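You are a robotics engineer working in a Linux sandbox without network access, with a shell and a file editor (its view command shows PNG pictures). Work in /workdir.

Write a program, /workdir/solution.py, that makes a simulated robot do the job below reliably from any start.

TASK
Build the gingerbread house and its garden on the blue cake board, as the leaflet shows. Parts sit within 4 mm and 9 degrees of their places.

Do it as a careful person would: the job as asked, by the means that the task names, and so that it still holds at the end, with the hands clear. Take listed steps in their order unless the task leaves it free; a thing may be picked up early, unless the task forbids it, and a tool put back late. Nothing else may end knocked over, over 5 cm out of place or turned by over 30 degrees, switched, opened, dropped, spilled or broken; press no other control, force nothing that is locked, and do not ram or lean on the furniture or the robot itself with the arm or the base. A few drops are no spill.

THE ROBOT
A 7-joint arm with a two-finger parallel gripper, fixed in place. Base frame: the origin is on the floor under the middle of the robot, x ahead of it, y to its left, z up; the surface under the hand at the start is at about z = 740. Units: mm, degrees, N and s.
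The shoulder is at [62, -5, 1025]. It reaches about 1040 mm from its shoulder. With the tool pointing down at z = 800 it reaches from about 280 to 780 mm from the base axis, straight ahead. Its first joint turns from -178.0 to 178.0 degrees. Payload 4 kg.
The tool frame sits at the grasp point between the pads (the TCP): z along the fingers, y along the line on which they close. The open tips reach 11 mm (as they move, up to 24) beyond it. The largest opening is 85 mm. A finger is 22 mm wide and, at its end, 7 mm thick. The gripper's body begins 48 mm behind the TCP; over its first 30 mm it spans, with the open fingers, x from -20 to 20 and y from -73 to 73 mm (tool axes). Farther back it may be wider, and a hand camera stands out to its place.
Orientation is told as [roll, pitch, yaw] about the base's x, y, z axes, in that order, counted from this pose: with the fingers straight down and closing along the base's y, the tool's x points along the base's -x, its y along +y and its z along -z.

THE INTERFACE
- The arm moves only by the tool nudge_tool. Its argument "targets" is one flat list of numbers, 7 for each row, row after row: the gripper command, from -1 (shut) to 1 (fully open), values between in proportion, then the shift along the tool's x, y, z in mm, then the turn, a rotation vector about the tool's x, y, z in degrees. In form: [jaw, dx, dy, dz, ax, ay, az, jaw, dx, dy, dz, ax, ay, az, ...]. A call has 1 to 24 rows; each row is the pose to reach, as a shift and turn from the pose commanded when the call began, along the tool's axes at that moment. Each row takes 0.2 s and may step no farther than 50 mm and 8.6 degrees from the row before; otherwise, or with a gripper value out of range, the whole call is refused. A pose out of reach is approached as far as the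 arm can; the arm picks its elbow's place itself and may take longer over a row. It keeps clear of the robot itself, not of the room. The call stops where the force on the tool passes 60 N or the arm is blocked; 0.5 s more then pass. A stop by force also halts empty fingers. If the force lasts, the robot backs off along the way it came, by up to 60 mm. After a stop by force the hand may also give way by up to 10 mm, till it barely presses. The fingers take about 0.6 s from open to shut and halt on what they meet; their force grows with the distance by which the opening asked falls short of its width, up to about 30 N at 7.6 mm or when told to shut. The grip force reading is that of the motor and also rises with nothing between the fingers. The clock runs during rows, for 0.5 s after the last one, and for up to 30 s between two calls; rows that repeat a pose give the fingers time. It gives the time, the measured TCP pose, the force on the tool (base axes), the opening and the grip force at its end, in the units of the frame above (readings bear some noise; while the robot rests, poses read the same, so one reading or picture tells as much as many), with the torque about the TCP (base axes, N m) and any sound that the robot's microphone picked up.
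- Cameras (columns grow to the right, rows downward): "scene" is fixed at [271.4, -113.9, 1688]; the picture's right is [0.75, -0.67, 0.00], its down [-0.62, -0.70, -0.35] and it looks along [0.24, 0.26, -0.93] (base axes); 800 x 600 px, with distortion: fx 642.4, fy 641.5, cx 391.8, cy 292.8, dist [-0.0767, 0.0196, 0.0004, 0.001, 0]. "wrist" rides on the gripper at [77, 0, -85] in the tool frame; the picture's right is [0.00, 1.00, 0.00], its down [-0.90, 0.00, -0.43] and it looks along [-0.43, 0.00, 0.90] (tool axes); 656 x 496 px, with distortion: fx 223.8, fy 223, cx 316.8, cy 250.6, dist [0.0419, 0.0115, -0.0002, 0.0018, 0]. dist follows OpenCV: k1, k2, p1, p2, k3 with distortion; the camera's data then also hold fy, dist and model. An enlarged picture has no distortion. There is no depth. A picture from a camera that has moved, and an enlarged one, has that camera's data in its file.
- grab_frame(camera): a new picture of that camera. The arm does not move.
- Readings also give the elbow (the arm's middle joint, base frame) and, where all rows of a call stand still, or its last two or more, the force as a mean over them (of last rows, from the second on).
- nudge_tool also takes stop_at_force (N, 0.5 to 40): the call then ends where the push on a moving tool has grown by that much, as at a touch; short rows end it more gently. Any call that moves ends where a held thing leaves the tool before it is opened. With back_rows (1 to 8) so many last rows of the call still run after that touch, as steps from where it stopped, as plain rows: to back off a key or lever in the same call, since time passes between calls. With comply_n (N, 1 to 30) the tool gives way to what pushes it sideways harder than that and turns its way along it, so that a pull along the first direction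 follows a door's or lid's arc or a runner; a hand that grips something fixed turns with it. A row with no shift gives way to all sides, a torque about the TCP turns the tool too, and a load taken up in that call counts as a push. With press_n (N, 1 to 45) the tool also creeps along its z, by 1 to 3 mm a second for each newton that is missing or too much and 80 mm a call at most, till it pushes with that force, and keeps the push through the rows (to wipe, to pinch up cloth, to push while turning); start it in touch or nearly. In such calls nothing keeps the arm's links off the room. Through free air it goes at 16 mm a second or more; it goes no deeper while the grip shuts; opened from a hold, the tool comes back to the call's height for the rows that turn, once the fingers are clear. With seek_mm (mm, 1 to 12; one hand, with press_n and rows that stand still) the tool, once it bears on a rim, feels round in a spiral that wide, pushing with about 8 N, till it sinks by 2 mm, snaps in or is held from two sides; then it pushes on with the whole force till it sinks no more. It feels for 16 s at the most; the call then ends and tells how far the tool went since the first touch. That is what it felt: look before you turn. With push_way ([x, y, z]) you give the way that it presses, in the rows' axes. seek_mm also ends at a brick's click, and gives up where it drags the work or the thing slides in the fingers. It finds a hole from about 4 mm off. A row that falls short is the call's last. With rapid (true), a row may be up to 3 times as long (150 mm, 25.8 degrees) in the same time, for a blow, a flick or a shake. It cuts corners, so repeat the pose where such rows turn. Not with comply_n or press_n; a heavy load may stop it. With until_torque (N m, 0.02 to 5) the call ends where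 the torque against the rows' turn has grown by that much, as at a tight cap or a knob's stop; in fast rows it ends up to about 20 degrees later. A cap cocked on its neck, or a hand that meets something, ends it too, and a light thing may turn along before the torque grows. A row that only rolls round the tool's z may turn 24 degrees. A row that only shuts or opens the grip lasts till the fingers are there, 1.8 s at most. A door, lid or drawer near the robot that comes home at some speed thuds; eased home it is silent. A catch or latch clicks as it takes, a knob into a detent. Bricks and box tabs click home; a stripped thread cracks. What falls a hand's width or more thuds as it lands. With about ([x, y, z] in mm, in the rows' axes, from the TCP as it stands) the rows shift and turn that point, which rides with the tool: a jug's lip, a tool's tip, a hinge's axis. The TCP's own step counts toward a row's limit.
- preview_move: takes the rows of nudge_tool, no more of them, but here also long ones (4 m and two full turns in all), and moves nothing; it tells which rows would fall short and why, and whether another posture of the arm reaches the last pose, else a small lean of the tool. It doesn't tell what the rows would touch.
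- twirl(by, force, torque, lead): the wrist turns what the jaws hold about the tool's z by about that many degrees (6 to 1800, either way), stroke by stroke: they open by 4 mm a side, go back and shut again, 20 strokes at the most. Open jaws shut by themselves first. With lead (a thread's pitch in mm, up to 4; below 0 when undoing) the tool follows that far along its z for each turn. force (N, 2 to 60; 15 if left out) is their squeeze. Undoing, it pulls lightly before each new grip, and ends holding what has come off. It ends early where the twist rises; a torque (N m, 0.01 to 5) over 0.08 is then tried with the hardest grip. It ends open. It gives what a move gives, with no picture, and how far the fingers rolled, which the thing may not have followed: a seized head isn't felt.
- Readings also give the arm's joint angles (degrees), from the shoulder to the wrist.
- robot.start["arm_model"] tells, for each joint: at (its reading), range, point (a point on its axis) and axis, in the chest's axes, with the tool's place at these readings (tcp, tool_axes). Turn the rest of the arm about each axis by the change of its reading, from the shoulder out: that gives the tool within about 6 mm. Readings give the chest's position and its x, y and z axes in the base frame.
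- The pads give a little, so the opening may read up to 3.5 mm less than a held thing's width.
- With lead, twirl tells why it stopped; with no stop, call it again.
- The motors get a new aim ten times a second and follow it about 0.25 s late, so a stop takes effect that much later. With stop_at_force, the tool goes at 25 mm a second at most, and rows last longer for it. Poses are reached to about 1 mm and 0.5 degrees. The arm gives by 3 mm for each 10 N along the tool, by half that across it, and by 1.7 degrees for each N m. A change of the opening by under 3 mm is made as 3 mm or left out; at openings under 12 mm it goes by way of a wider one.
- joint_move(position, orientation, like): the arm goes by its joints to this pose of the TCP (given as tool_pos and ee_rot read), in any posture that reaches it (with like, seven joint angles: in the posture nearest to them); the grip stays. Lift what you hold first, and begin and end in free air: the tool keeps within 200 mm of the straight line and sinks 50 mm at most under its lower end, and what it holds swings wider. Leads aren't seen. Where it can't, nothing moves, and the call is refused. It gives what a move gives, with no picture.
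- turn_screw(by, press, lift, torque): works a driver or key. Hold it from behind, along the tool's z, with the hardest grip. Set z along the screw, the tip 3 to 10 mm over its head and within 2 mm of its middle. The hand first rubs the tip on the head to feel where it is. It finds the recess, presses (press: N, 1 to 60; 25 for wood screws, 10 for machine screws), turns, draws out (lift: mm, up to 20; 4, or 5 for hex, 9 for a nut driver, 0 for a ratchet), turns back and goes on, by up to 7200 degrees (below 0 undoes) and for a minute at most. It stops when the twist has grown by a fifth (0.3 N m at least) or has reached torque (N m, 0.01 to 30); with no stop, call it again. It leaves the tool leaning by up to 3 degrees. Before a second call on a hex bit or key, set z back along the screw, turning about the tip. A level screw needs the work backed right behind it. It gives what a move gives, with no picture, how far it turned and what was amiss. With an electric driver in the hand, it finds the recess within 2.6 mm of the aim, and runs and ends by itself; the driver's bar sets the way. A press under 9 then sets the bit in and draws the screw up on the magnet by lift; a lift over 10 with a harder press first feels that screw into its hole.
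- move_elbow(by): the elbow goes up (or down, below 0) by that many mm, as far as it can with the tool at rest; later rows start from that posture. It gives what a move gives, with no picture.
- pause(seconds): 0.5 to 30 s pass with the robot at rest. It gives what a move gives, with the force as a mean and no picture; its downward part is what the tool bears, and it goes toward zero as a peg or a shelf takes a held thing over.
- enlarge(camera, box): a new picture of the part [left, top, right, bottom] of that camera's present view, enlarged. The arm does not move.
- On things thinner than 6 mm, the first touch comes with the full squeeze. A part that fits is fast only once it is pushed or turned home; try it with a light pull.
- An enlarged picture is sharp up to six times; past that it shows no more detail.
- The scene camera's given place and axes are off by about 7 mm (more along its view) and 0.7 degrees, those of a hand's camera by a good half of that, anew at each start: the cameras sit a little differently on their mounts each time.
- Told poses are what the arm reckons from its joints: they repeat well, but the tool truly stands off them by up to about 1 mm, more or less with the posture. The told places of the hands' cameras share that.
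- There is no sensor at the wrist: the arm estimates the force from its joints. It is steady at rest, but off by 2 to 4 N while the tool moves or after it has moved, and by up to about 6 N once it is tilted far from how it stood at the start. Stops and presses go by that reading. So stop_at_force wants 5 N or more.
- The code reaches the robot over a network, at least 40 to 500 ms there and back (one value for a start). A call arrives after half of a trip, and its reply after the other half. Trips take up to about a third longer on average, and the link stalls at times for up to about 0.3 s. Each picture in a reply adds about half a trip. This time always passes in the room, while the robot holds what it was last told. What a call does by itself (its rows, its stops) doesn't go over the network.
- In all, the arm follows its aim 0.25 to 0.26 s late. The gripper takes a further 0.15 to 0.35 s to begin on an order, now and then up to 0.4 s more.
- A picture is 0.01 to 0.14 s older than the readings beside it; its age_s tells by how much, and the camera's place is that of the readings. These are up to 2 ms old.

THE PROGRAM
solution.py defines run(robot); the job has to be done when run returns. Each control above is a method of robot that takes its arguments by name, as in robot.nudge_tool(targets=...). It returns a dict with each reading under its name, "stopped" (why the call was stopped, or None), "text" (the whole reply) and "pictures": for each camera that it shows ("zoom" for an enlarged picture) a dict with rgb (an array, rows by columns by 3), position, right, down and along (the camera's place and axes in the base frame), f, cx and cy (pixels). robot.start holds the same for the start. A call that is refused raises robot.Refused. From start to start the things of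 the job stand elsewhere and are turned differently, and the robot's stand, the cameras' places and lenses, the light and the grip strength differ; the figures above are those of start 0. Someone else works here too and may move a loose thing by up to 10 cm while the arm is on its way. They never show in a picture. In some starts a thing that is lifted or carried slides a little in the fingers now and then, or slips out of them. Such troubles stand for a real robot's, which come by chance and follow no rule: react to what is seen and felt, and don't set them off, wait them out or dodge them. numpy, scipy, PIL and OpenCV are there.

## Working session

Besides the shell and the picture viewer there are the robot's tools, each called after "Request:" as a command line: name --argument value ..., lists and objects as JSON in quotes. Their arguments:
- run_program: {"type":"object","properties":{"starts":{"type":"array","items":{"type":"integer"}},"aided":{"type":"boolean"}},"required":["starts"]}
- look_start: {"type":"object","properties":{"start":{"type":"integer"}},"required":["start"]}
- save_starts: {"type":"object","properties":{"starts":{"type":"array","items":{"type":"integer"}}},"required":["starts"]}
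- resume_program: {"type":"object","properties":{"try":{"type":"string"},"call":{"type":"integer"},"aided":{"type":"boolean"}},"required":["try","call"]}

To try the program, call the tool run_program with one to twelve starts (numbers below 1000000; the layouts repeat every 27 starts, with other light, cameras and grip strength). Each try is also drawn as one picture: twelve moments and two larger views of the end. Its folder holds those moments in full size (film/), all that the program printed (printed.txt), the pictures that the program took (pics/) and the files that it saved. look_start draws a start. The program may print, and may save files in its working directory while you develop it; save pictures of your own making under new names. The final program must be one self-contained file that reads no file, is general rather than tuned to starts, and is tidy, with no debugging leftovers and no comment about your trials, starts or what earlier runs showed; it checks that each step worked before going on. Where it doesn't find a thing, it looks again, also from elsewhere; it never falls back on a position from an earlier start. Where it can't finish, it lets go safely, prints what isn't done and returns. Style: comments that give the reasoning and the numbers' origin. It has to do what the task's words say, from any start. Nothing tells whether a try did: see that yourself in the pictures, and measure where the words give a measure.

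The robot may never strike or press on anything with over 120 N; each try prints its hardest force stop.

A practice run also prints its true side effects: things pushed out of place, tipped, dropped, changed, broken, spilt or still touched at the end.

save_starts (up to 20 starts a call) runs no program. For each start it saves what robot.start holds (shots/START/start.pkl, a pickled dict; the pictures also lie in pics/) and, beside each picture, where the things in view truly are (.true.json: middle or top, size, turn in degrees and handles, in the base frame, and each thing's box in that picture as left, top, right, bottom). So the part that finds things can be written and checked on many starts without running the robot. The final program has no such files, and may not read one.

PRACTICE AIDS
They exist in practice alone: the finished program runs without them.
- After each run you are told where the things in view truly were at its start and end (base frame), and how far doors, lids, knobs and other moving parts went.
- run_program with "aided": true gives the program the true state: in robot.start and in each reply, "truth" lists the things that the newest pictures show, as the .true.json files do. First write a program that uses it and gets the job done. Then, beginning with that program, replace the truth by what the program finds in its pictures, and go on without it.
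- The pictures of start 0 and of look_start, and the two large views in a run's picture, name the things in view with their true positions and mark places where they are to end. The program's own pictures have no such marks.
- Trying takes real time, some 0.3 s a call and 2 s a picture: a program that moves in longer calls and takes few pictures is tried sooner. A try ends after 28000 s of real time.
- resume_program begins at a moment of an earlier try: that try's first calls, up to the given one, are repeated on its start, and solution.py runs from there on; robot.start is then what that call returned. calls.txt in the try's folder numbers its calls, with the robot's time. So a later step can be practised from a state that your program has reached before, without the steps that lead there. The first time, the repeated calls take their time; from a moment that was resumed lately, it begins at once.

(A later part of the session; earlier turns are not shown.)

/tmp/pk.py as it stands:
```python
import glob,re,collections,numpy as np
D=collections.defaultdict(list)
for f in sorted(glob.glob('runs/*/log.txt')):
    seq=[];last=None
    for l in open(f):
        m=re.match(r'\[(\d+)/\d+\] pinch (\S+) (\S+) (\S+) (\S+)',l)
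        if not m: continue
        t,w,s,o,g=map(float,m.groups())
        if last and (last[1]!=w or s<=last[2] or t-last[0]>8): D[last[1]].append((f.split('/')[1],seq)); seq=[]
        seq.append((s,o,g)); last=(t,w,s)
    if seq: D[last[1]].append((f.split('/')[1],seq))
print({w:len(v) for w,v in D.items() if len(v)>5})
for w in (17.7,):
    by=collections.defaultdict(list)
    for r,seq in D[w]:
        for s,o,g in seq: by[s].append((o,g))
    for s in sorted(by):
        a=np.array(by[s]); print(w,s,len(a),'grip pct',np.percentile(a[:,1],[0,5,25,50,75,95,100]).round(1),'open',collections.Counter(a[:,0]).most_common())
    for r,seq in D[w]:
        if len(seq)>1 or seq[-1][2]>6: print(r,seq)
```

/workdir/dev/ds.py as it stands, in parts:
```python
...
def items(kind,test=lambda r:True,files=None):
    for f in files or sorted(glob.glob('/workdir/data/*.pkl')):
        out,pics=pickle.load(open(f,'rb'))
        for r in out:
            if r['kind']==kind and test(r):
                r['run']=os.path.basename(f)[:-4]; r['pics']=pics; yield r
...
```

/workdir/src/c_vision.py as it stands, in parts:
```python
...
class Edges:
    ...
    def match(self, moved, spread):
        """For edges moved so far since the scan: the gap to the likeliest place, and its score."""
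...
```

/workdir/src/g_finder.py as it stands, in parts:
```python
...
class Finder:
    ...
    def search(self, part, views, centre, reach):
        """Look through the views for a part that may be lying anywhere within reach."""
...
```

```bash
cd /workdir && for x in "069_start1008 17.70 1.10 17.90 10.30" "037_start100 17.70 1.10 17.60 7.30" "046_start212 17.70 1.30 17.50 7.30" "042_start201 17.70 1.50 17.60 9.30" "044_start205 17.70 1.50 17.60 4.70"; do set -- $x; echo "== $1"; grep -A9 -B3 "pinch $2 $3 $4 $5" runs/$1/log.txt | grep -o "^\[[0-9]*\|pinch.*\| o[0-9.]* g[0-9.]*" | tr '\n' ' '; echo; done; echo BALL; grep -h -A8 "pinch 2[0-2].[0-9]* 2.00" runs/046_start21[2-5]/log.txt | grep -o "^\[[0-9]*\|pinch.*\| o[0-9.]* g[0-9.]*" | tr '\n' ' ' | sed 's/pinch/\npinch/g'; cat >> /tmp/pk.py <<'EOF'
print()
for w in (7.0,22.0,32.0):
    by=collections.defaultdict(list)
    for r,seq in D[w]:
        if r<'033': continue
        for s,o,g in seq: by[s].append((o,g))
    for s in sorted(by):
        a=np.array(by[s]); print(w,s,len(a),'grip pct',np.percentile(a[:,1],[0,5,25,50,75,95,99,100]).round(1))
EOF
python /tmp/pk.py | tail -18; sed -n 1,3p runs/046_start212/tape.txt | cut -c1-900
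```

```text
== 069_start1008
[616 pinch 17.70 0.90 17.90 1.60 [618  o28.8 g0.1 [619  o17.9 g10.3 [619 pinch 17.70 1.10 17.90 10.30 [624  o17.9 g3.3 [629  o17.9 g3.0 [631  o17.9 g2.7 [631 [631 [631 [631 [635  o17.9 g3.0 [635 
== 037_start100
[224 pinch 17.70 0.90 17.60 1.40 [225  o28.3 g0.0 [226  o17.6 g7.3 [226 pinch 17.70 1.10 17.60 7.30 [232  o17.6 g2.7 [232 [232 [232 [232 [235  o17.6 g2.4 [235 [235 [235 
== 046_start212
[258 pinch 17.70 1.10 17.50 1.50 [260  o29.3 g0.0 [261  o17.5 g7.3 [261 pinch 17.70 1.30 17.50 7.30 [266  o17.5 g2.4 [266 [266 [266 [266 [269  o17.5 g2.3 [269 [269 [269 
== 042_start201
[284 pinch 17.70 1.30 17.60 1.90 [285  o29.5 g0.1 [286  o17.6 g9.3 [286 pinch 17.70 1.50 17.60 9.30 [292  o17.6 g2.9 [292 [292 [292 [292 [294  o17.6 g3.2 [294 [294 [294 
== 044_start205
[343 pinch 17.70 1.30 17.60 2.00 [344  o29.3 g0.0 [346  o17.6 g4.7 [346 pinch 17.70 1.50 17.60 4.70 [350  o17.6 g4.7 [353  o17.6 g4.9 [353 [353 [353 [353 [355  o17.6 g5.0 [355 [355 
BALL
[510 
pinch 20.20 2.00 20.70 8.30 [515  o20.7 g8.6 [515 [518  o20.7 g8.0 [518 [518 [521  o20.7 g9.0 [521 [522  o31.1 g0.0 [566 
pinch 20.20 2.00 20.40 5.80 [571  o20.4 g6.4 [575  o20.4 g6.0 [580  o20.4 g6.5 [580 [580 [584  o20.4 g6.4 [584 [584 [627 
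pinch 22.00 2.00 21.80 6.40 [632  o21.8 g6.3 [638  o21.8 g6.7 [638 [638 [642  o21.8 g6.7 [646  o21.8 g5.8 [646 [646 069_start1008 [(0.9, 17.9, 1.6), (1.1, 17.9, 10.3)]
069_start1021 [(0.9, 18.1, 2.0), (1.1, 18.1, 3.5)]

7.0 0.75 599 grip pct [ 0.   0.2  2.4  3.1  3.9  4.9  5.4 17.2]
7.0 0.85 89 grip pct [0.  0.2 1.7 2.4 3.  3.6 3.8 3.9]
7.0 0.95 24 grip pct [0.  0.  1.6 2.3 3.6 3.9 4.  4. ]
7.0 1.05 5 grip pct [0.1 0.1 0.1 0.9 1.  1.3 1.4 1.4]
7.0 1.15 5 grip pct [0.  0.  0.1 0.1 0.1 0.4 0.5 0.5]
22.0 0.9 52 grip pct [0.5 0.8 1.4 1.8 2.3 2.7 3.6 4.4]
22.0 1.1 26 grip pct [1.8 1.8 2.2 2.5 2.7 3.4 3.6 3.7]
22.0 2.0 92 grip pct [ 2.7  3.5  4.5  5.5  6.3  9.8 12.3 16.8]
32.0 0.9 12 grip pct [0.  0.6 1.6 1.8 2.2 3.4 3.6 3.7]
32.0 1.1 5 grip pct [0.  0.4 2.2 2.6 3.2 3.4 3.4 3.4]
32.0 1.3 1 grip pct [0.1 0.1 0.1 0.1 0.1 0.1 0.1 0.1]
32.0 1.5 1 grip pct [0.1 0.1 0.1 0.1 0.1 0.1 0.1 0.1]
32.0 1.7 1 grip pct [0.1 0.1 0.1 0.1 0.1 0.1 0.1 0.1]
32.0 1.9 1 grip pct [0. 0. 0. 0. 0. 0. 0. 0.]
32.0 2.1 1 grip pct [0. 0. 0. 0. 0. 0. 0. 0.]
{"stopped": null, "t": 0.0, "tool_pos": [466.5, 76.8, 1026.4], "ee_rot": [0.1, 0.1, -0.1], "force": [0.0, 0.0, 0.0], "moment": [0.0, 0.0, 0.0], "opening": 85.1, "grasp_force": 0.0, "joint angles": [-31.3, 28.1, -64.3, 90.2, 25.6, 78.1, 144.2], "elbow": [220.1, -108.0, 1399.1], "chest position": [-0.2, 0.1, 1024.7], "chest axes": [[1.0, -0.0004, 0.0], [0.0004, 1.0, 0.0], [0.0, 0.0, 1.0]], "truth": [{"name": "blue cake board", "centre": [489.0, 215.0, 754.0], "size": [260.0, 235.0, 28.0], "yaw": -92.0, "tilt": 0, "foot_top_z": [740.0, 768.0]}, {"name": "gingerbread window gable", "centre": [556.0, 440.0, 803.0], "size": [133.0, 7.0, 106.0], "yaw": -90.0, "tilt": 0, "foot_top_z": [750.0, 856.0]}, {"name": "gingerbread door gable", "centre": [601.0, 440.0,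 803.0], "size": [133.0, 7.0, 106.0], "yaw": -90.0, "tilt": 0, "foot_top_z": [750.0, 856.0]}, {"name": "gingerbread side piece", "centre":
["nudge_tool", {"stopped": null, "t": 1.7, "tool_pos": [466.5, 77.0, 1026.4], "ee_rot": [0.1, 0.1, -0.1], "force": [0.0, 0.0, 0.0], "mean force": [0.0, 0.01, -0.01], "moment": [0.01, 0.0, 0.0], "opening": 85.1, "grasp_force": 0.1, "joint angles": [-31.3, 28.1, -64.3, 90.2, 25.6, 78.1, 144.2], "elbow": [220.1, -108.0, 1399.1], "joints allow a turn about the tool's z of": [350.0, -70.0], "chest position": [-0.2, 0.1, 1024.7], "chest axes": [[1.0, 0.0, 0.0], [0.0, 1.0, 0.0], [0.0, 0.0, 1.0]], "truth": [{"name": "blue cake board", "centre": [489.0, 215.0, 754.0], "size": [260.0, 235.0, 28.0], "yaw": -92.0, "tilt": 0, "foot_top_z": [740.0, 768.0]}, {"name": "gingerbread window gable", "centre": [556.0, 440.0, 803.0], "size": [133.0, 7.0, 106.0], "yaw": -90.0, "tilt": 0, "foot_top_z": [750.0, 856.0]}, {"name": "gingerbread door gable", "centre": [601.0, 440.0, 803.0], "size": [133.0, 7.0, 106.
["nudge_tool", {"stopped": null, "t": 3.3, "tool_pos": [466.4, 77.6, 1100.0], "ee_rot": [0.1, 0.1, -0.1], "force": [-1.9, -0.6, 1.1], "moment": [0.04, -0.34, -0.23], "opening": 85.1, "grasp_force": 0.0, "joint angles": [-30.9, 25.3, -65.7, 79.1, 22.9, 89.9, 147.3], "elbow": [205.0, -97.8, 1408.0], "joints allow a turn about the tool's z of": [340.0, -60.0], "chest position": [-0.2, 0.1, 1024.7], "chest axes": [[1.0, 0.0, 0.0], [0.0, 1.0, 0.0], [0.0, 0.0, 1.0]], "truth": [{"name": "blue cake board", "centre": [489.0, 215.0, 754.0], "size": [260.0, 235.0, 28.0], "yaw": -92.0, "tilt": 0, "foot_top_z": [740.0, 768.0]}, {"name": "gingerbread window gable", "centre": [556.0, 440.0, 803.0], "size": [133.0, 7.0, 106.0], "yaw": -90.0, "tilt": 0, "foot_top_z":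 [750.0, 856.0]}, {"name": "gingerbread door gable", "centre": [601.0, 440.0, 803.0], "size": [133.0, 7.0, 106.0], "yaw": -90.0, "tilt": 0, 
```

```bash
cd /workdir && cat > dev/pinch_probe.py <<'EOF'
def run(robot):
    k=[0]
    def jaw(o, move=0.0):
        return robot.nudge_tool(targets=[2 * o / 85 - 1, 0, 0, move, 0, 0, 0])
    r = robot.preview_move(targets=[0,0,0,0,0,0,0]); print({a:b for a,b in r.items() if a!='truth'})
    def trace(o):
        k[0]+=1
        r = jaw(o, 0.6 * (-1) ** k[0]); t0 = r['t']; out = ['%.1f/%.1f' % (r['opening'], r['grasp_force'])]
        for i in range(7):
            r = robot.enlarge(camera='wrist', box=[300, 220, 340, 250])
            out.append('%.1fs %.1f/%.1f' % (r['t'] - t0, r['opening'], r['grasp_force']))
        print('ask %.2f' % o, ' | '.join(out))
    for short in (0.8, 0.9, 0.9, 1.0, 1.0, 1.1, 1.1, 1.3):
        trace(17.7 - short); jaw(29)
EOF
cp dev/pinch_probe.py solution.py
```

```text
(no output)
```

Request:
resume_program --try "runs/078_start1053" --call 96

```text
start 1053: the program crashed; ended at 252 s after 3 calls; force stops 0; side effects: roof is still touched; picture: runs/080_start1053/film.png
truly, at the start (base frame, mm): blue cake board middle [528.0, 159.0, 754.0], turned -86.0 degrees; gingerbread window gable middle [572.0, 387.0, 803.0], turned -90.0 degrees; gingerbread door gable middle [617.0, 387.0, 803.0], turned -90.0 degrees; gingerbread side piece middle [347.0, 389.0, 781.0], turned -90.0 degrees; gingerbread side piece middle [392.0, 389.0, 781.0], turned -90.0 degrees; gingerbread roof piece middle [428.0, -68.0, 762.0], turned 0.0 degrees; gingerbread roof piece middle [520.0, -68.0, 762.0], turned 0.0 degrees; gingerbread chimney middle [655.0, -57.0, 751.0],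 turned 106.0 degrees; forked tree half middle [482.0, 388.0, 783.0], turned -90.0 degrees; pointed tree half middle [527.0, 388.0, 793.0], turned -90.0 degrees; gingerbread figure middle [437.0, 388.0, 783.0], turned -90.0 degrees; red lollipop middle [582.0, -93.0, 758.0], turned -14.0 degrees; yellow lollipop middle [600.0, -23.0, 784.0], turned -90.0 degrees; gingerbread fence middle [323.0, -68.0, 766.0], turned -90.0 degrees; gingerbread fence middle [365.0, -68.0, 766.0], turned -90.0 degrees; flat holder middle [463.0, -68.0, 752.0], turned -90.0 degrees
truly, at the end (base frame, mm): blue cake board middle [528.0, 159.0, 754.0], turned -86.0 degrees; gingerbread window gable middle [619.0, 166.0, 807.0], turned -86.0 degrees; gingerbread door gable middle [541.0, 159.0, 807.0], turned -86.0 degrees; gingerbread side piece middle [577.0, 207.0, 785.0], turned -176.0 degrees; gingerbread side piece middle [583.0, 119.0, 785.0], turned -176.0 degrees; gingerbread roof piece middle [428.0, -68.0, 762.0], turned 0.0 degrees; gingerbread roof piece middle [520.0, -68.0, 762.0], turned 0.0 degrees; gingerbread chimney middle [655.0, -57.0, 751.0], turned 106.0 degrees; forked tree half middle [482.0, 388.0, 783.0], turned -90.0 degrees; pointed tree half middle [527.0, 388.0, 793.0], turned -90.0 degrees; gingerbread figure middle [437.0, 388.0, 783.0], turned -90.0 degrees; red lollipop middle [584.0, -94.0, 757.0], turned -14.0 degrees; yellow lollipop middle [600.0, -23.0, 784.0], turned -90.0 degrees; gingerbread fence middle [323.0, -68.0, 766.0], turned -90.0 degrees; gingerbread fence middle [365.0, -68.0, 766.0], turned -90.0 degrees; flat holder middle [463.0, -68.0, 752.0], turned -90.0 degrees
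{'stopped': None, 'text': 'every row is in reach', 'every row is in reach': '', 'pictures': {}}
Traceback (most recent call last):
  File "solution.py", line 14, in run
    trace(17.7 - short); jaw(29)
    ~~~~~^^^^^^^^^^^^^^
  File "solution.py", line 11, in trace
    out.append('%.1fs %.1f/%.1f' % (r['t'] - t0, r['opening'], r['grasp_force']))
                                    ~^^^^^
KeyError: 't'
```

```bash
cd /workdir && cat > dev/pinch_probe.py <<'EOF'
def run(robot):
    k=[0]
    def jaw(o, move=0.0):
        return robot.nudge_tool(targets=[2 * o / 85 - 1, 0, 0, move, 0, 0, 0])
    print(list(robot.grab_frame(camera='wrist')))
    def trace(o, wide):
        k[0]+=1
        t0 = jaw(wide)['t']
        r = jaw(o, 0.6 * (-1) ** k[0]); out = ['%.1fs %.1f/%.1f' % (r['t'] - t0, r['opening'], r['grasp_force'])]; crash = r.get('heard')
        for i in range(2):
            r = robot.pause(seconds=0.5); crash = crash or r.get('heard')
            out.append('%.1fs %.1f/%.1f' % (r['t'] - t0, r['opening'], r['grasp_force']))
        print('short %.2f from %.0f' % (17.7 - o, wide), ' | '.join(out), crash or '')
        return crash
    for short in (0.7, 0.8, 0.9, 1.0, 1.1, 1.2, 1.3, 1.5, 1.8):
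        for wide in (21, 29, 21, 29):
            if trace(17.7 - short, wide): return
EOF
cp dev/pinch_probe.py solution.py
```

```text
(no output)
```

Request:
resume_program --try "runs/078_start1053" --call 96

```text
start 1053: the program ran to its end; ended at 431 s after 145 calls; force stops 0; side effects: roof is still touched; picture: runs/081_start1053/film.png
truly, at the start (base frame, mm): blue cake board middle [528.0, 159.0, 754.0], turned -86.0 degrees; gingerbread window gable middle [572.0, 387.0, 803.0], turned -90.0 degrees; gingerbread door gable middle [617.0, 387.0, 803.0], turned -90.0 degrees; gingerbread side piece middle [347.0, 389.0, 781.0], turned -90.0 degrees; gingerbread side piece middle [392.0, 389.0, 781.0], turned -90.0 degrees; gingerbread roof piece middle [428.0, -68.0, 762.0], turned 0.0 degrees; gingerbread roof piece middle [520.0, -68.0, 762.0], turned 0.0 degrees; gingerbread chimney middle [655.0, -57.0, 751.0], turned 106.0 degrees; forked tree half middle [482.0, 388.0, 783.0], turned -90.0 degrees; pointed tree half middle [527.0, 388.0, 793.0], turned -90.0 degrees; gingerbread figure middle [437.0, 388.0, 783.0], turned -90.0 degrees; red lollipop middle [582.0, -93.0, 758.0], turned -14.0 degrees; yellow lollipop middle [600.0, -23.0, 784.0], turned -90.0 degrees; gingerbread fence middle [323.0, -68.0, 766.0], turned -90.0 degrees; gingerbread fence middle [365.0, -68.0, 766.0], turned -90.0 degrees; flat holder middle [463.0, -68.0, 752.0], turned -90.0 degrees
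truly, at the end (base frame, mm): blue cake board middle [528.0, 159.0, 754.0], turned -86.0 degrees; gingerbread window gable middle [619.0, 166.0, 807.0], turned -86.0 degrees; gingerbread door gable middle [541.0, 159.0, 807.0], turned -86.0 degrees; gingerbread side piece middle [577.0, 207.0, 785.0], turned -176.0 degrees; gingerbread side piece middle [583.0, 119.0, 785.0], turned -176.0 degrees; gingerbread roof piece middle [428.0, -68.0, 762.0], turned 0.0 degrees; gingerbread roof piece middle [520.0, -68.0, 762.0], turned 0.0 degrees; gingerbread chimney middle [655.0, -57.0, 751.0], turned 106.0 degrees; forked tree half middle [482.0, 388.0, 783.0], turned -90.0 degrees; pointed tree half middle [527.0, 388.0, 793.0], turned -90.0 degrees; gingerbread figure middle [437.0, 388.0, 783.0], turned -90.0 degrees; red lollipop middle [583.0, -94.0, 757.0], turned -14.0 degrees; yellow lollipop middle [600.0, -24.0, 784.0], turned -89.0 degrees; gingerbread fence middle [323.0, -68.0, 766.0], turned -90.0 degrees; gingerbread fence middle [365.0, -68.0, 766.0], turned -90.0 degrees; flat holder middle [463.0, -68.0, 752.0], turned -90.0 degrees
['stopped', 'text', 'taken', 'pictures']
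short 0.70 from 21 1.4s 17.6/1.5 | 2.5s 17.6/2.1 | 3.7s 17.6/1.8 
short 0.70 from 29 1.5s 18.0/2.0 | 2.7s 18.0/2.1 | 3.8s 18.0/2.6 
short 0.70 from 21 1.3s 17.6/2.4 | 2.5s 17.6/2.6 | 3.7s 17.6/1.9 
short 0.70 from 29 1.3s 17.6/2.1 | 2.4s 17.6/2.5 | 3.7s 17.6/2.2 
short 0.80 from 21 1.4s 17.6/2.0 | 2.6s 17.6/2.2 | 3.7s 17.6/1.8 
short 0.80 from 29 1.2s 17.6/2.7 | 2.4s 17.6/2.3 | 3.5s 17.6/2.3 
short 0.80 from 21 1.3s 17.6/2.7 | 2.5s 17.6/2.8 | 3.7s 17.6/2.2 
short 0.80 from 29 1.1s 17.6/2.0 | 2.2s 17.6/2.4 | 3.4s 17.6/1.5 
short 0.90 from 21 1.4s 17.6/2.2 | 2.6s 17.6/1.9 | 3.7s 17.6/2.3 
short 0.90 from 29 1.2s 17.6/1.7 | 2.4s 17.6/2.0 | 3.5s 17.6/2.7 
short 0.90 from 21 1.4s 17.6/1.8 | 2.5s 17.6/1.9 | 3.8s 17.6/2.1 
short 0.90 from 29 1.2s 17.6/2.0 | 2.4s 17.6/1.6 | 3.5s 17.6/2.5 
short 1.00 from 21 1.4s 17.6/2.2 | 2.5s 17.6/2.1 | 3.7s 17.6/2.5 
short 1.00 from 29 1.1s 17.6/2.2 | 2.2s 17.6/2.0 | 3.4s 17.6/2.3 
short 1.00 from 21 1.4s 17.6/2.1 | 2.6s 17.6/2.6 | 3.7s 17.6/1.8 
short 1.00 from 29 1.2s 17.6/2.2 | 2.4s 17.6/2.0 | 3.6s 17.6/2.1 
short 1.10 from 21 1.3s 17.6/2.1 | 2.4s 17.6/2.3 | 3.6s 17.6/2.0 
short 1.10 from 29 1.2s 17.6/2.1 | 2.4s 17.6/2.2 | 3.5s 17.6/2.2 
short 1.10 from 21 1.1s 17.6/2.0 | 2.2s 17.6/1.5 | 3.4s 17.6/2.6 
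short 1.10 from 29 1.3s 17.6/2.1 | 2.4s 17.6/2.4 | 3.6s 17.6/2.1 
short 1.20 from 21 1.0s 17.6/8.6 | 2.2s 17.6/2.7 | 3.3s 17.6/2.7 
short 1.20 from 29 1.3s 17.6/1.7 | 2.4s 17.6/2.1 | 3.5s 17.6/2.4 
short 1.20 from 21 1.9s 17.6/2.5 | 3.1s 17.6/2.5 | 4.2s 17.6/2.6 
short 1.20 from 29 1.2s 17.6/2.3 | 2.4s 17.6/2.4 | 3.6s 17.6/2.2 
short 1.30 from 21 2.0s 17.6/2.2 | 3.1s 17.6/2.1 | 4.3s 17.6/2.0 
short 1.30 from 29 1.5s 17.6/2.4 | 2.7s 17.6/2.5 | 3.8s 17.6/2.2 
short 1.30 from 21 2.0s 17.6/3.0 | 3.1s 17.6/2.2 | 4.3s 17.6/2.3 
short 1.30 from 29 1.7s 17.6/2.2 | 2.8s 17.6/2.4 | 4.0s 17.6/1.9 
short 1.50 from 21 2.0s 17.6/4.7 | 3.2s 17.6/4.0 | 4.3s 17.6/4.8 
short 1.50 from 29 1.3s 17.6/9.0 | 2.4s 17.6/4.0 | 3.6s 17.6/4.5 
short 1.50 from 21 1.1s 17.6/2.8 | 2.2s 17.6/2.9 | 3.4s 17.6/2.8 
short 1.50 from 29 2.0s 17.6/4.4 | 3.2s 17.6/4.3 | 4.3s 17.6/4.6 
short 1.80 from 21 1.0s 17.6/5.7 | 2.2s 17.6/6.3 | 3.3s 17.6/6.1 
short 1.80 from 29 1.4s 17.6/5.9 | 2.6s 17.6/5.7 | 3.8s 17.6/5.4 
short 1.80 from 21 1.3s 17.6/5.7 | 2.5s 17.6/6.7 | 3.6s 17.6/5.5 
short 1.80 from 29 1.4s 17.6/6.1 | 2.6s 17.6/6.1 | 3.8s 17.6/5.7
```

```bash
cd /workdir && cat > dev/pinch_probe.py <<'EOF'
import numpy as np
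def run(robot):
    rng=np.random.default_rng(1); t=[0]; y=[0.0]
    def jaw(o, dy=0.0):
        r=robot.nudge_tool(targets=[2 * o / 85 - 1, 0, dy, 0, 0, 0, 0]); r['dt']=r['t']-t[0]; t[0]=r['t']; return r
    for short,n in ((0.9,14),(0.7,6),(1.9,16),(1.1,20)):
        out=[]
        for k in range(n):
            new=rng.uniform(0.5,1.2)*(-1)**k; jaw(29); jaw(29,new-y[0]); y[0]=new
            a=jaw(17.7-short); s='%.1f/%.1f(%.1fs)'%(a['opening'],a['grasp_force'],a['dt'])
            if not a.get('heard'):
                a=jaw(17.7-short); s+=' same %.1f'%a['grasp_force']
            if not a.get('heard'):
                jaw(29); a=jaw(17.7-short); s+=' again %.1f/%.1f(%.1fs)'%(a['opening'],a['grasp_force'],a['dt'])
            out.append(s)
            if a.get('heard'): print(short,'; '.join(out),a['heard']); return
        print(short,'; '.join(out))
    jaw(29)
EOF
cp dev/pinch_probe.py solution.py
```

```text
(no output)
```

Request:
resume_program --try "runs/078_start1053" --call 96

```text
start 1053: the program ran to its end; ended at 519 s after 237 calls; force stops 0; side effects: roof broken; picture: runs/082_start1053/film.png
truly, at the start (base frame, mm): blue cake board middle [528.0, 159.0, 754.0], turned -86.0 degrees; gingerbread window gable middle [572.0, 387.0, 803.0], turned -90.0 degrees; gingerbread door gable middle [617.0, 387.0, 803.0], turned -90.0 degrees; gingerbread side piece middle [347.0, 389.0, 781.0], turned -90.0 degrees; gingerbread side piece middle [392.0, 389.0, 781.0], turned -90.0 degrees; gingerbread roof piece middle [428.0, -68.0, 762.0], turned 0.0 degrees; gingerbread roof piece middle [520.0, -68.0, 762.0], turned 0.0 degrees; gingerbread chimney middle [655.0, -57.0, 751.0], turned 106.0 degrees; forked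 tree half middle [482.0, 388.0, 783.0], turned -90.0 degrees; pointed tree half middle [527.0, 388.0, 793.0], turned -90.0 degrees; gingerbread figure middle [437.0, 388.0, 783.0], turned -90.0 degrees; red lollipop middle [582.0, -93.0, 758.0], turned -14.0 degrees; yellow lollipop middle [600.0, -23.0, 784.0], turned -90.0 degrees; gingerbread fence middle [323.0, -68.0, 766.0], turned -90.0 degrees; gingerbread fence middle [365.0, -68.0, 766.0], turned -90.0 degrees; flat holder middle [463.0, -68.0, 752.0], turned -90.0 degrees
truly, at the end (base frame, mm): blue cake board middle [528.0, 159.0, 754.0], turned -86.0 degrees; gingerbread window gable middle [619.0, 166.0, 807.0], turned -86.0 degrees; gingerbread door gable middle [541.0, 159.0, 807.0], turned -86.0 degrees; gingerbread side piece middle [577.0, 207.0, 785.0], turned -176.0 degrees; gingerbread side piece middle [583.0, 119.0, 785.0], turned -176.0 degrees; gingerbread roof piece middle [-10900.0, -7950.0, -59988.0], turned 2.0 degrees; gingerbread roof piece middle [520.0, -68.0, 762.0], turned 0.0 degrees; gingerbread chimney middle [655.0, -57.0, 751.0], turned 106.0 degrees; forked tree half middle [482.0, 388.0, 783.0], turned -90.0 degrees; pointed tree half middle [527.0, 388.0, 793.0], turned -90.0 degrees; gingerbread figure middle [437.0, 388.0, 783.0], turned -90.0 degrees; red lollipop middle [584.0, -94.0, 757.0], turned -14.0 degrees; yellow lollipop middle [600.0, -24.0, 784.0], turned -89.0 degrees; gingerbread fence middle [323.0, -68.0, 766.0], turned -90.0 degrees; gingerbread fence middle [365.0, -68.0, 766.0], turned -90.0 degrees; flat holder middle [463.0, -68.0, 752.0], turned -90.0 degrees
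0.9 17.6/2.0(1.1s) same 1.4 again 18.0/2.4(1.3s); 17.6/2.0(1.2s) same 2.4 again 17.6/3.1(1.3s); 17.6/2.0(1.3s) same 2.1 again 17.6/2.3(1.2s); 17.6/2.2(1.3s) same 2.0 again 17.6/2.9(1.7s); 17.6/2.6(1.3s) same 2.0 again 17.6/2.0(1.3s); 17.6/2.3(1.4s) same 1.8 again 17.6/2.0(1.3s); 17.6/2.1(1.3s) same 2.2 again 17.6/1.6(1.3s); 17.6/1.8(1.3s) same 2.6 again 17.6/2.3(1.2s); 17.6/1.7(1.2s) same 2.5 again 17.6/2.1(1.1s); 17.6/2.2(1.3s) same 2.3 again 17.6/2.7(1.2s); 17.6/2.1(1.3s) same 2.5 again 17.6/1.9(1.7s); 17.6/2.2(1.3s) same 2.6 again 17.6/2.1(1.2s); 17.6/2.1(1.3s) same 2.3 again 17.6/2.3(1.3s); 17.6/2.4(1.5s) same 2.6 again 17.6/2.4(1.2s)
0.7 17.6/2.5(1.3s) same 2.0 again 17.6/2.3(1.2s); 17.6/2.8(1.2s) same 2.3 again 17.6/2.2(1.3s); 17.6/3.1(1.3s) same 2.6 again 17.6/2.0(1.2s); 17.6/2.1(1.7s) same 2.1 again 17.6/2.4(1.3s); 17.6/2.1(1.3s) same 2.4 again 17.6/2.7(1.2s); 17.6/2.2(1.1s) same 2.0 again 17.6/1.8(1.3s)
1.9 17.6/3.9(1.2s) same 4.2 again 17.6/3.9(1.1s); 17.6/6.2(1.5s) same 5.6 again 17.6/6.0(1.4s); 17.6/5.3(1.5s) same 6.0 again 17.6/5.5(1.5s); 17.6/6.0(1.2s) same 6.1 again 17.6/6.2(1.2s); 17.6/5.7(1.2s) same 5.8 again 17.6/5.5(1.5s); 17.6/6.0(1.4s) same 5.3 again 18.0/6.2(1.2s); 18.0/6.1(1.1s) same 6.2 again 18.0/5.9(1.3s); 17.6/5.7(1.2s) same 5.5 again 17.6/6.1(1.2s); 17.6/6.1(1.5s) same 5.5 again 17.6/6.2(1.2s); 17.6/5.8(1.4s) same 6.1 again 17.6/6.4(1.1s); 17.6/6.3(1.5s) same 5.9 again 18.0/5.9(1.4s); 17.6/6.2(1.2s) same 6.3 again 17.6/5.9(1.5s); 17.6/6.2(1.5s) same 5.8 again 17.6/6.4(1.5s); 18.0/4.4(1.2s) same 4.8 again 18.0/4.2(1.3s); 18.0/4.4(1.2s) same 4.5 again 18.0/4.1(1.2s); 18.0/5.3(1.3s) same 4.7 again 18.0/4.8(1.3s)
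1.1 18.0/2.1(1.1s) same 2.5 again 18.0/8.4(1.0s); 18.0/2.8(1.2s) same 3.4 again 18.0/2.7(1.3s); 17.6/9.2(1.2s) same 3.2 again 18.0/2.3(1.2s); 16.4/0.0(2.5s) crash
```

```bash
cd /workdir && cat > /tmp/pk2.py <<'EOF'
import glob,re,numpy as np
rows=[]
for f in sorted(glob.glob('runs/*/log.txt')):
    run=f.split('/')[1]
    if run<'033': continue
    L=open(f).read().split('\n'); i=0
    calls=[l.split() for l in open(f.replace('log','calls'))] if glob.glob(f.replace('log','calls')) else []
    calls=[(int(c[0]),float(c[1]),c[3]) for c in calls if c and c[0].isdigit()]
    while i<len(L):
        m=re.match(r'\[(\d+)/\d+\] pinch (17.70|22|32) 0.90 (\S+) (\S+)',L[i])
        if not m: i+=1; continue
        t=int(m[1]); w=m[2]; seq=[]; held=[]
        while i<len(L):
            p=re.match(r'\[(\d+)/\d+\] pinch (\S+) (\S+) (\S+) (\S+)',L[i])
            if p:
                if seq and (p[2]!=w or float(p[3])<=seq[-1][0]): break
                seq.append((float(p[3]),float(p[5]))); held=[]
            g=re.search(r' o([\d.]+) g([\d.]+)',L[i])
            if g and abs(float(g[1])-float(w))<1: held.append(float(g[2]))
            elif g and len(held)>2: break
            i+=1
        c=min(calls,key=lambda c:abs(c[1]-t)+ (c[2]!='nudge_tool')*9)[0]-1 if calls else None
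        rows.append((run,w,c,seq,np.mean(held) if held else np.nan,min(held) if held else np.nan))
for w in ('17.70','22','32'):
    for s in (0.9,1.1,1.3,1.5):
        a=[r[4] for r in rows if r[1]==w and r[3][-1][0]==s and r[4]==r[4]]
        if a: print(w,s,len(a),np.percentile(a,[0,10,50,90,100]).round(1))
for r in rows:
    if r[1]=='17.70' and (len(r[3])>2 or r[3][0][1]<0.5) or r[1]!='17.70' and r[3][0][1]<0.9: print(r[0],r[1],'call',r[2],r[3],'held %.1f min %.1f'%r[4:])
EOF
python /tmp/pk2.py
```

```text
17.70 0.9 85 [0.8 1.9 2.6 3.6 4.3]
17.70 1.1 74 [1.3 2.2 2.6 3.2 3.5]
17.70 1.3 10 [2.1 2.2 2.5 3.  3.8]
17.70 1.5 5 [1.9 2.2 3.2 4.5 4.8]
22 0.9 26 [1.5 1.8 2.1 2.7 4.3]
22 1.1 26 [1.9 2.1 2.6 3.2 3.8]
32 0.9 7 [1.2 1.5 2.1 3.5 3.5]
32 1.1 4 [1.9 2.2 2.9 3.2 3.3]
033_start58 22 call 132 [(0.9, 0.5), (1.1, 2.0)] held 2.1 min 1.9
033_start68 32 call 132 [(0.9, 0.0), (1.1, 0.0), (1.3, 0.1), (1.5, 0.1), (1.7, 0.1), (1.9, 0.0), (2.1, 0.0)] held nan min nan
036_start63 17.70 call 111 [(0.9, 1.2), (1.1, 1.6), (1.3, 2.1)] held 2.1 min 1.8
037_start100 22 call 126 [(0.9, 0.8), (1.1, 1.8)] held 2.2 min 1.9
037_start92 22 call 123 [(0.9, 0.8), (1.1, 2.6)] held 2.3 min 1.7
039_start81 17.70 call 117 [(0.9, 1.3), (1.1, 1.4), (1.3, 1.6), (1.5, 2.0)] held 1.9 min 1.9
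039_start99 17.70 call 113 [(0.9, 1.5), (1.1, 1.6), (1.3, 2.5)] held 2.3 min 2.0
039_start99 17.70 call 131 [(0.9, 0.6), (1.1, 1.4), (1.3, 2.3)] held 2.2 min 1.6
041_start113 17.70 call 117 [(0.9, 0.2), (1.1, 2.3)] held 2.6 min 2.3
041_start152 17.70 call 92 [(0.9, 1.9), (1.1, 2.1), (1.3, 2.3)] held 2.7 min 2.5
042_start201 17.70 call 97 [(0.9, 1.8), (1.1, 1.9), (1.3, 2.6)] held 2.4 min 1.9
042_start201 17.70 call 115 [(0.9, 1.0), (1.1, 2.0), (1.3, 1.9), (1.5, 9.3)] held 2.8 min 2.2
043_start202 17.70 call 125 [(0.9, 0.4), (1.1, 2.7)] held 2.7 min 2.0
044_start152 17.70 call 112 [(0.9, 2.0), (1.1, 2.1), (1.3, 2.4)] held 2.6 min 2.4
044_start202 17.70 call 110 [(0.9, 0.3), (1.1, 2.5)] held 2.4 min 2.2
044_start205 17.70 call 157 [(0.9, 1.6), (1.1, 2.1), (1.3, 2.0), (1.5, 4.7)] held 4.8 min 4.6
044_start205 17.70 call 178 [(0.9, 1.0), (1.1, 2.1), (1.3, 3.4)] held 2.9 min 2.8
045_start205 17.70 call 116 [(0.9, 1.4), (1.1, 2.1), (1.3, 2.8)] held 2.9 min 2.3
045_start205 22 call 155 [(0.9, 0.7), (1.1, 2.3)] held 2.4 min 2.1
045_start209 17.70 call 112 [(0.9, 0.4), (1.1, 2.4)] held 2.2 min 1.7
046_start212 17.70 call 96 [(0.9, 1.3), (1.1, 2.1), (1.3, 2.0), (1.5, 3.9)] held 4.0 min 3.4
046_start212 17.70 call 117 [(0.9, 0.9), (1.1, 1.5), (1.3, 7.3)] held 2.3 min 2.1
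063_start1002 17.70 call 117 [(0.9, 0.2), (1.1, 2.3)] held 2.2 min 2.2
063_start1025 17.70 call 138 [(0.9, 0.4), (1.1, 2.3)] held 2.8 min 2.6
067_start1008 17.70 call 144 [(0.9, 1.9), (1.1, 1.9), (1.3, 2.0), (1.5, 3.0)] held 3.2 min 2.5
067_start1008 17.70 call 165 [(0.9, 0.7), (1.1, 2.2), (1.3, 2.7)] held 3.8 min 2.5
```

```bash
cd /workdir && cat > dev/pinch_probe.py <<'EOF'
W=17.7
def run(robot):
    t=[robot.start['t']]; print('start opening',robot.start['opening'])
    def jaw(o):
        r=robot.nudge_tool(targets=[2 * o / 85 - 1, 0, 0, 0, 0, 0, 0]); r['dt']=r['t']-t[0]; t[0]=r['t']; return r
    for short,n in ((0.9,7),(0.7,3),(0.8,3),(1.0,6),(1.9,6),(0.9,3)):
        out=[]
        for k in range(n):
            a=jaw(W-short); s='%.1f/%.1f'%(a['opening'],a['grasp_force'])+('(%.1fs)'%a['dt'] if a['dt']>1.8 else '')
            if not a.get('heard'):
                a=jaw(W-short); s+=',%.1f'%a['grasp_force']
            out.append(s)
            if a.get('heard'): print(short,'; '.join(out),a['heard']); return
            jaw(round(W+11))
        print(short,'; '.join(out))
EOF
cp dev/pinch_probe.py solution.py; sed -n 116,119p runs/039_start81/calls.txt; grep -n -B2 -m1 "pinch 17.70" runs/039_start81/log.txt | cut -c1-120;  sed -n 130,133p runs/039_start99/calls.txt; grep -n -B2 "pinch 17.70 0.90" runs/039_start99/log.txt | cut -c1-120; sed -n 116,119p runs/046_start212/calls.txt; grep -n -B2 "pinch 17.70 0.90" runs/046_start212/log.txt | cut -c1-120
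```

```text
116 269.0 s enlarge
117 272.0 s nudge_tool
118 273.2 s nudge_tool
119 274.4 s nudge_tool
203-[272/53]    arm [427.9, -69.2, 784.6] [0.0, 0.4, -149.9] o28.9 g0.1 F[0.5, -0.1, -0.9] q[-12, 34, -2, 120, 2, 26, 39
204-[273/53]    arm [427.6, -69.1, 784.5] [0.0, 0.4, -149.9] o17.7 g1.3 F[0.2, 0.0, -0.7] q[-12, 34, -2, 120, 2, 26, 39]
205:[273/53] pinch 17.70 0.90 17.70 1.30
130 333.8 s enlarge
131 337.0 s nudge_tool
132 338.4 s nudge_tool
133 339.8 s nudge_tool
219-[300/55]    arm [428.4, 30.4, 784.7] [-0.1, 0.4, -119.9] o28.8 g0.0 F[-0.3, -1.4, 0.6] q[-5, 34, -13, 120, 15, 27, 4
220-[301/55]    arm [428.4, 30.4, 785.0] [-0.1, 0.4, -119.9] o17.6 g1.5 F[0.3, -1.3, 1.1] q[-5, 34, -13, 120, 15, 27, 41
221:[301/55] pinch 17.70 0.90 17.60 1.50
--
253-[337/59]    arm [520.0, 30.3, 784.5] [-0.3, 0.2, 149.9] o29.1 g0.1 F[0.1, -1.2, 0.3] q[7, 40, 6, 103, -6, 36, -28]  
254-[338/59]    arm [520.1, 30.3, 784.7] [-0.3, 0.2, 149.9] o17.6 g0.6 F[0.2, -1.0, 0.4] q[7, 40, 6, 103, -6, 36, -28]  
255:[338/59] pinch 17.70 0.90 17.60 0.60
116 252.1 s enlarge
117 255.0 s nudge_tool
118 256.2 s nudge_tool
119 257.2 s nudge_tool
161-[218/39]    arm [407.2, -6.3, 784.9] [0.0, 0.5, -120.6] o28.9 g0.0 F[-0.7, -2.2, 1.2] q[-5, 32, -5, 125, 5, 23, 56] 
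162-[219/39]    arm [407.2, -6.3, 785.0] [0.0, 0.5, -120.6] o17.5 g1.3 F[-0.7, -2.2, 1.4] q[-5, 32, -5, 125, 5, 23, 56] 
163:[219/39] pinch 17.70 0.90 17.50 1.30
--
199-[255/44]    arm [500.8, -8.3, 785.0] [-0.2, -0.3, 149.1] o29.3 g0.2 F[-2.2, 0.1, 2.5] q[8, 39, 14, 107, -16, 36, -15
200-[256/44]    arm [500.9, -8.3, 785.2] [-0.2, -0.3, 149.1] o17.5 g0.9 F[-2.1, 0.1, 2.7] q[8, 39, 14, 107, -16, 36, -15
201:[256/44] pinch 17.70 0.90 17.50 0.90
```

Request:
resume_program --try "runs/039_start81" --call 117

```text
start 81: the program ran to its end; ended at 363 s after 84 calls; force stops 0; side effects: none; picture: runs/083_start81/film.png
truly, at the start (base frame, mm): blue cake board middle [528.0, 159.0, 754.0], turned -86.0 degrees; gingerbread window gable middle [572.0, 387.0, 803.0], turned -90.0 degrees; gingerbread door gable middle [617.0, 387.0, 803.0], turned -90.0 degrees; gingerbread side piece middle [347.0, 389.0, 781.0], turned -90.0 degrees; gingerbread side piece middle [392.0, 389.0, 781.0], turned -90.0 degrees; gingerbread roof piece middle [428.0, -68.0, 762.0], turned 0.0 degrees; gingerbread roof piece middle [520.0, -68.0, 762.0], turned 0.0 degrees; gingerbread chimney middle [655.0, -58.0, 751.0], turned 106.0 degrees; forked tree half middle [482.0, 388.0, 783.0], turned -90.0 degrees; pointed tree half middle [527.0, 388.0, 793.0], turned -90.0 degrees; gingerbread figure middle [437.0, 388.0, 783.0], turned -90.0 degrees; red lollipop middle [582.0, -94.0, 758.0], turned -14.0 degrees; yellow lollipop middle [599.0, -23.0, 784.0], turned -90.0 degrees; gingerbread fence middle [323.0, -68.0, 766.0], turned -90.0 degrees; gingerbread fence middle [365.0, -68.0, 766.0], turned -90.0 degrees; flat holder middle [463.0, -68.0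, 752.0], turned -90.0 degrees
truly, at the end (base frame, mm): blue cake board middle [528.0, 159.0, 754.0], turned -86.0 degrees; gingerbread window gable middle [619.0, 165.0, 807.0], turned 94.0 degrees; gingerbread door gable middle [541.0, 159.0, 807.0], turned -86.0 degrees; gingerbread side piece middle [577.0, 206.0, 785.0], turned -176.0 degrees; gingerbread side piece middle [584.0, 119.0, 785.0], turned -176.0 degrees; gingerbread roof piece middle [428.0, -68.0, 762.0], turned 0.0 degrees; gingerbread roof piece middle [520.0, -68.0, 762.0], turned 0.0 degrees; gingerbread chimney middle [655.0, -58.0, 751.0], turned 106.0 degrees; forked tree half middle [482.0, 388.0, 783.0], turned -90.0 degrees; pointed tree half middle [527.0, 388.0, 793.0], turned -90.0 degrees; gingerbread figure middle [437.0, 388.0, 783.0], turned -90.0 degrees; red lollipop middle [583.0, -94.0, 757.0], turned -14.0 degrees; yellow lollipop middle [600.0, -24.0, 784.0], turned -90.0 degrees; gingerbread fence middle [323.0, -68.0, 766.0], turned -90.0 degrees; gingerbread fence middle [365.0, -68.0, 766.0], turned -90.0 degrees; flat holder middle [463.0, -68.0, 752.0], turned -90.0 degrees
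start opening 28.9
0.9 17.7/1.6,1.7; 17.7/1.9,1.9; 17.7/1.6,1.9; 17.7/1.9,2.0; 17.7/1.2,2.0; 17.7/2.2,1.6; 17.7/2.1,1.9
0.7 17.7/2.1,1.6; 17.7/1.9,2.1; 17.7/3.0,2.1
0.8 17.7/1.7,1.8; 17.7/2.5,2.0; 17.7/2.1,2.1
1.0 17.7/2.0,2.4; 17.7/2.4,2.3; 17.7/2.0,1.6; 17.7/2.8,2.2; 17.7/1.7,2.1; 17.7/2.0,2.1
1.9 17.7/3.6,3.5; 17.7/8.0,4.4; 17.7/4.3(2.0s),4.0; 17.7/4.7(1.8s),3.9; 17.7/4.1(2.1s),4.0; 17.7/7.4,4.1
0.9 17.7/0.5,0.0; 17.7/1.9,2.0; 17.7/1.8,1.7
```

Request:
resume_program --try "runs/039_start99" --call 131

```text
start 99: the program ran to its end; ended at 444 s after 84 calls; force stops 0; side effects: none; picture: runs/084_start99/film.png
truly, at the start (base frame, mm): blue cake board middle [460.0, 249.0, 754.0], turned -91.0 degrees; gingerbread window gable middle [578.0, 487.0, 803.0], turned -91.0 degrees; gingerbread door gable middle [623.0, 486.0, 803.0], turned -91.0 degrees; gingerbread side piece middle [353.0, 491.0, 781.0], turned -91.0 degrees; gingerbread side piece middle [398.0, 490.0, 781.0], turned -91.0 degrees; gingerbread roof piece middle [428.0, 32.0, 762.0], turned 0.0 degrees; gingerbread roof piece middle [520.0, 32.0, 762.0], turned 0.0 degrees; gingerbread chimney middle [598.0, 32.0, 768.0], turned -90.0 degrees; forked tree half middle [488.0, 488.0, 783.0], turned -91.0 degrees; pointed tree half middle [533.0, 487.0, 793.0], turned -91.0 degrees; gingerbread figure middle [443.0, 489.0, 783.0], turned -91.0 degrees; red lollipop middle [597.0, -16.0, 784.0], turned -90.0 degrees; yellow lollipop middle [664.0, 111.0, 748.0], turned 60.0 degrees; gingerbread fence middle [323.0, 32.0, 766.0], turned -90.0 degrees; gingerbread fence middle [365.0, 32.0, 766.0], turned -90.0 degrees; flat holder middle [463.0, 32.0, 752.0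], turned -90.0 degrees
truly, at the end (base frame, mm): blue cake board middle [460.0, 249.0, 754.0], turned -91.0 degrees; gingerbread window gable middle [552.0, 247.0, 807.0], turned -91.0 degrees; gingerbread door gable middle [473.0, 249.0, 807.0], turned -92.0 degrees; gingerbread side piece middle [515.0, 292.0, 785.0], turned 178.0 degrees; gingerbread side piece middle [512.0, 203.0, 785.0], turned 178.0 degrees; gingerbread roof piece middle [515.0, 285.0, 847.0], turned -91.0 degrees; gingerbread roof piece middle [520.0, 31.0, 762.0], turned 0.0 degrees; gingerbread chimney middle [598.0, 32.0, 768.0], turned -90.0 degrees; forked tree half middle [488.0, 488.0, 783.0], turned -91.0 degrees; pointed tree half middle [533.0, 487.0, 793.0], turned -91.0 degrees; gingerbread figure middle [443.0, 489.0, 783.0], turned -91.0 degrees; red lollipop middle [596.0, -16.0, 784.0], turned -90.0 degrees; yellow lollipop middle [664.0, 111.0, 748.0], turned 60.0 degrees; gingerbread fence middle [323.0, 32.0, 766.0], turned -90.0 degrees; gingerbread fence middle [365.0, 32.0, 766.0], turned -90.0 degrees; flat holder middle [463.0, 32.0, 752.0], turned -90.0 degrees
start opening 29.1
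0.9 17.6/0.9,0.3; 17.6/0.4,2.2; 17.6/1.6,2.1; 17.6/2.3,1.4; 17.6/2.4,2.0; 17.6/1.5,2.1; 17.6/2.6,2.1
0.7 17.6/0.0,0.0; 17.6/1.8,2.0; 17.6/2.1,1.6
0.8 17.6/2.3,2.5; 17.6/1.9,1.8; 17.6/1.5,2.4
1.0 17.6/1.8,2.1; 17.6/2.3,2.3; 17.6/2.2,2.2; 17.6/1.1,2.3; 17.6/2.7,1.7; 17.6/2.1,2.0
1.9 17.6/3.7,3.5; 17.6/5.5,5.8; 17.6/5.3,5.8; 17.6/5.5,5.7; 17.6/5.6,5.1; 17.6/5.7,4.8
0.9 17.6/1.0,0.8; 17.6/1.5,1.6; 17.6/1.8,1.9
```

Request:
resume_program --try "runs/046_start212" --call 117

```text
start 212: the program ran to its end; ended at 343 s after 84 calls; force stops 0; side effects: none; picture: runs/085_start212/film.png
truly, at the start (base frame, mm): blue cake board middle [489.0, 215.0, 754.0], turned -92.0 degrees; gingerbread window gable middle [556.0, 440.0, 803.0], turned -90.0 degrees; gingerbread door gable middle [601.0, 440.0, 803.0], turned -90.0 degrees; gingerbread side piece middle [331.0, 439.0, 781.0], turned -90.0 degrees; gingerbread side piece middle [376.0, 439.0, 781.0], turned -90.0 degrees; gingerbread roof piece middle [408.0, -6.0, 762.0], turned -1.0 degrees; gingerbread roof piece middle [500.0, -7.0, 762.0], turned -1.0 degrees; gingerbread chimney middle [578.0, -8.0, 768.0], turned -91.0 degrees; forked tree half middle [466.0, 440.0, 783.0], turned -90.0 degrees; pointed tree half middle [511.0, 440.0, 793.0], turned -90.0 degrees; gingerbread figure middle [421.0, 439.0, 783.0], turned -90.0 degrees; red lollipop middle [577.0, -56.0, 784.0], turned -91.0 degrees; yellow lollipop middle [580.0, 37.0, 784.0], turned -91.0 degrees; gingerbread fence middle [303.0, -5.0, 766.0], turned -91.0 degrees; gingerbread fence middle [345.0, -5.0, 766.0], turned -91.0 degrees; flat holder middle [443.0, -7.0, 752.0], turned -91.0 degrees
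truly, at the end (base frame, mm): blue cake board middle [489.0, 215.0, 754.0], turned -92.0 degrees; gingerbread window gable middle [580.0, 211.0, 807.0], turned -92.0 degrees; gingerbread door gable middle [502.0, 214.0, 807.0], turned -92.0 degrees; gingerbread side piece middle [539.0, 170.0, 785.0], turned 177.0 degrees; gingerbread roof piece middle [542.0, 250.0, 847.0], turned -92.0 degrees; gingerbread roof piece middle [500.0, -7.0, 762.0], turned 0.0 degrees; gingerbread chimney middle [578.0, -8.0, 768.0], turned -91.0 degrees; forked tree half middle [466.0, 440.0, 783.0], turned -90.0 degrees; pointed tree half middle [511.0, 440.0, 793.0], turned -90.0 degrees; gingerbread figure middle [421.0, 439.0, 783.0], turned -90.0 degrees; red lollipop middle [576.0, -56.0, 784.0], turned -90.0 degrees; yellow lollipop middle [581.0, 36.0, 784.0], turned -91.0 degrees; gingerbread fence middle [303.0, -5.0, 766.0], turned -91.0 degrees; gingerbread fence middle [345.0, -5.0, 766.0], turned -91.0 degrees; flat holder middle [443.0, -7.0, 752.0], turned -91.0 degrees; folded t-shirt middle [511.0, -200.0, 750.0], turned -91.0 degrees
start opening 29.3
0.9 17.5/0.3,0.7; 17.5/1.4,1.5; 17.5/1.5,1.9; 17.5/1.9,1.9; 17.5/1.4,1.6; 17.5/1.9,1.5; 17.5/1.6,2.1
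0.7 17.5/0.5,0.1; 17.5/1.6,2.2; 17.5/0.3,0.3
0.8 17.5/1.8,1.9; 17.5/0.4,0.3; 17.5/1.3,1.5
1.0 17.5/1.4,1.5; 17.5/1.8,1.8; 17.5/1.8,2.4; 17.5/2.1,1.9; 17.5/1.7,1.6; 17.5/1.6,1.4
1.9 17.5/3.6,2.9; 17.5/5.4,5.2; 17.5/5.2,5.1; 17.5/5.4,5.2; 17.5/5.2,5.8; 17.5/5.3,5.2
0.9 17.5/1.5,0.9; 17.5/1.7,2.0; 17.5/1.8,1.6
```

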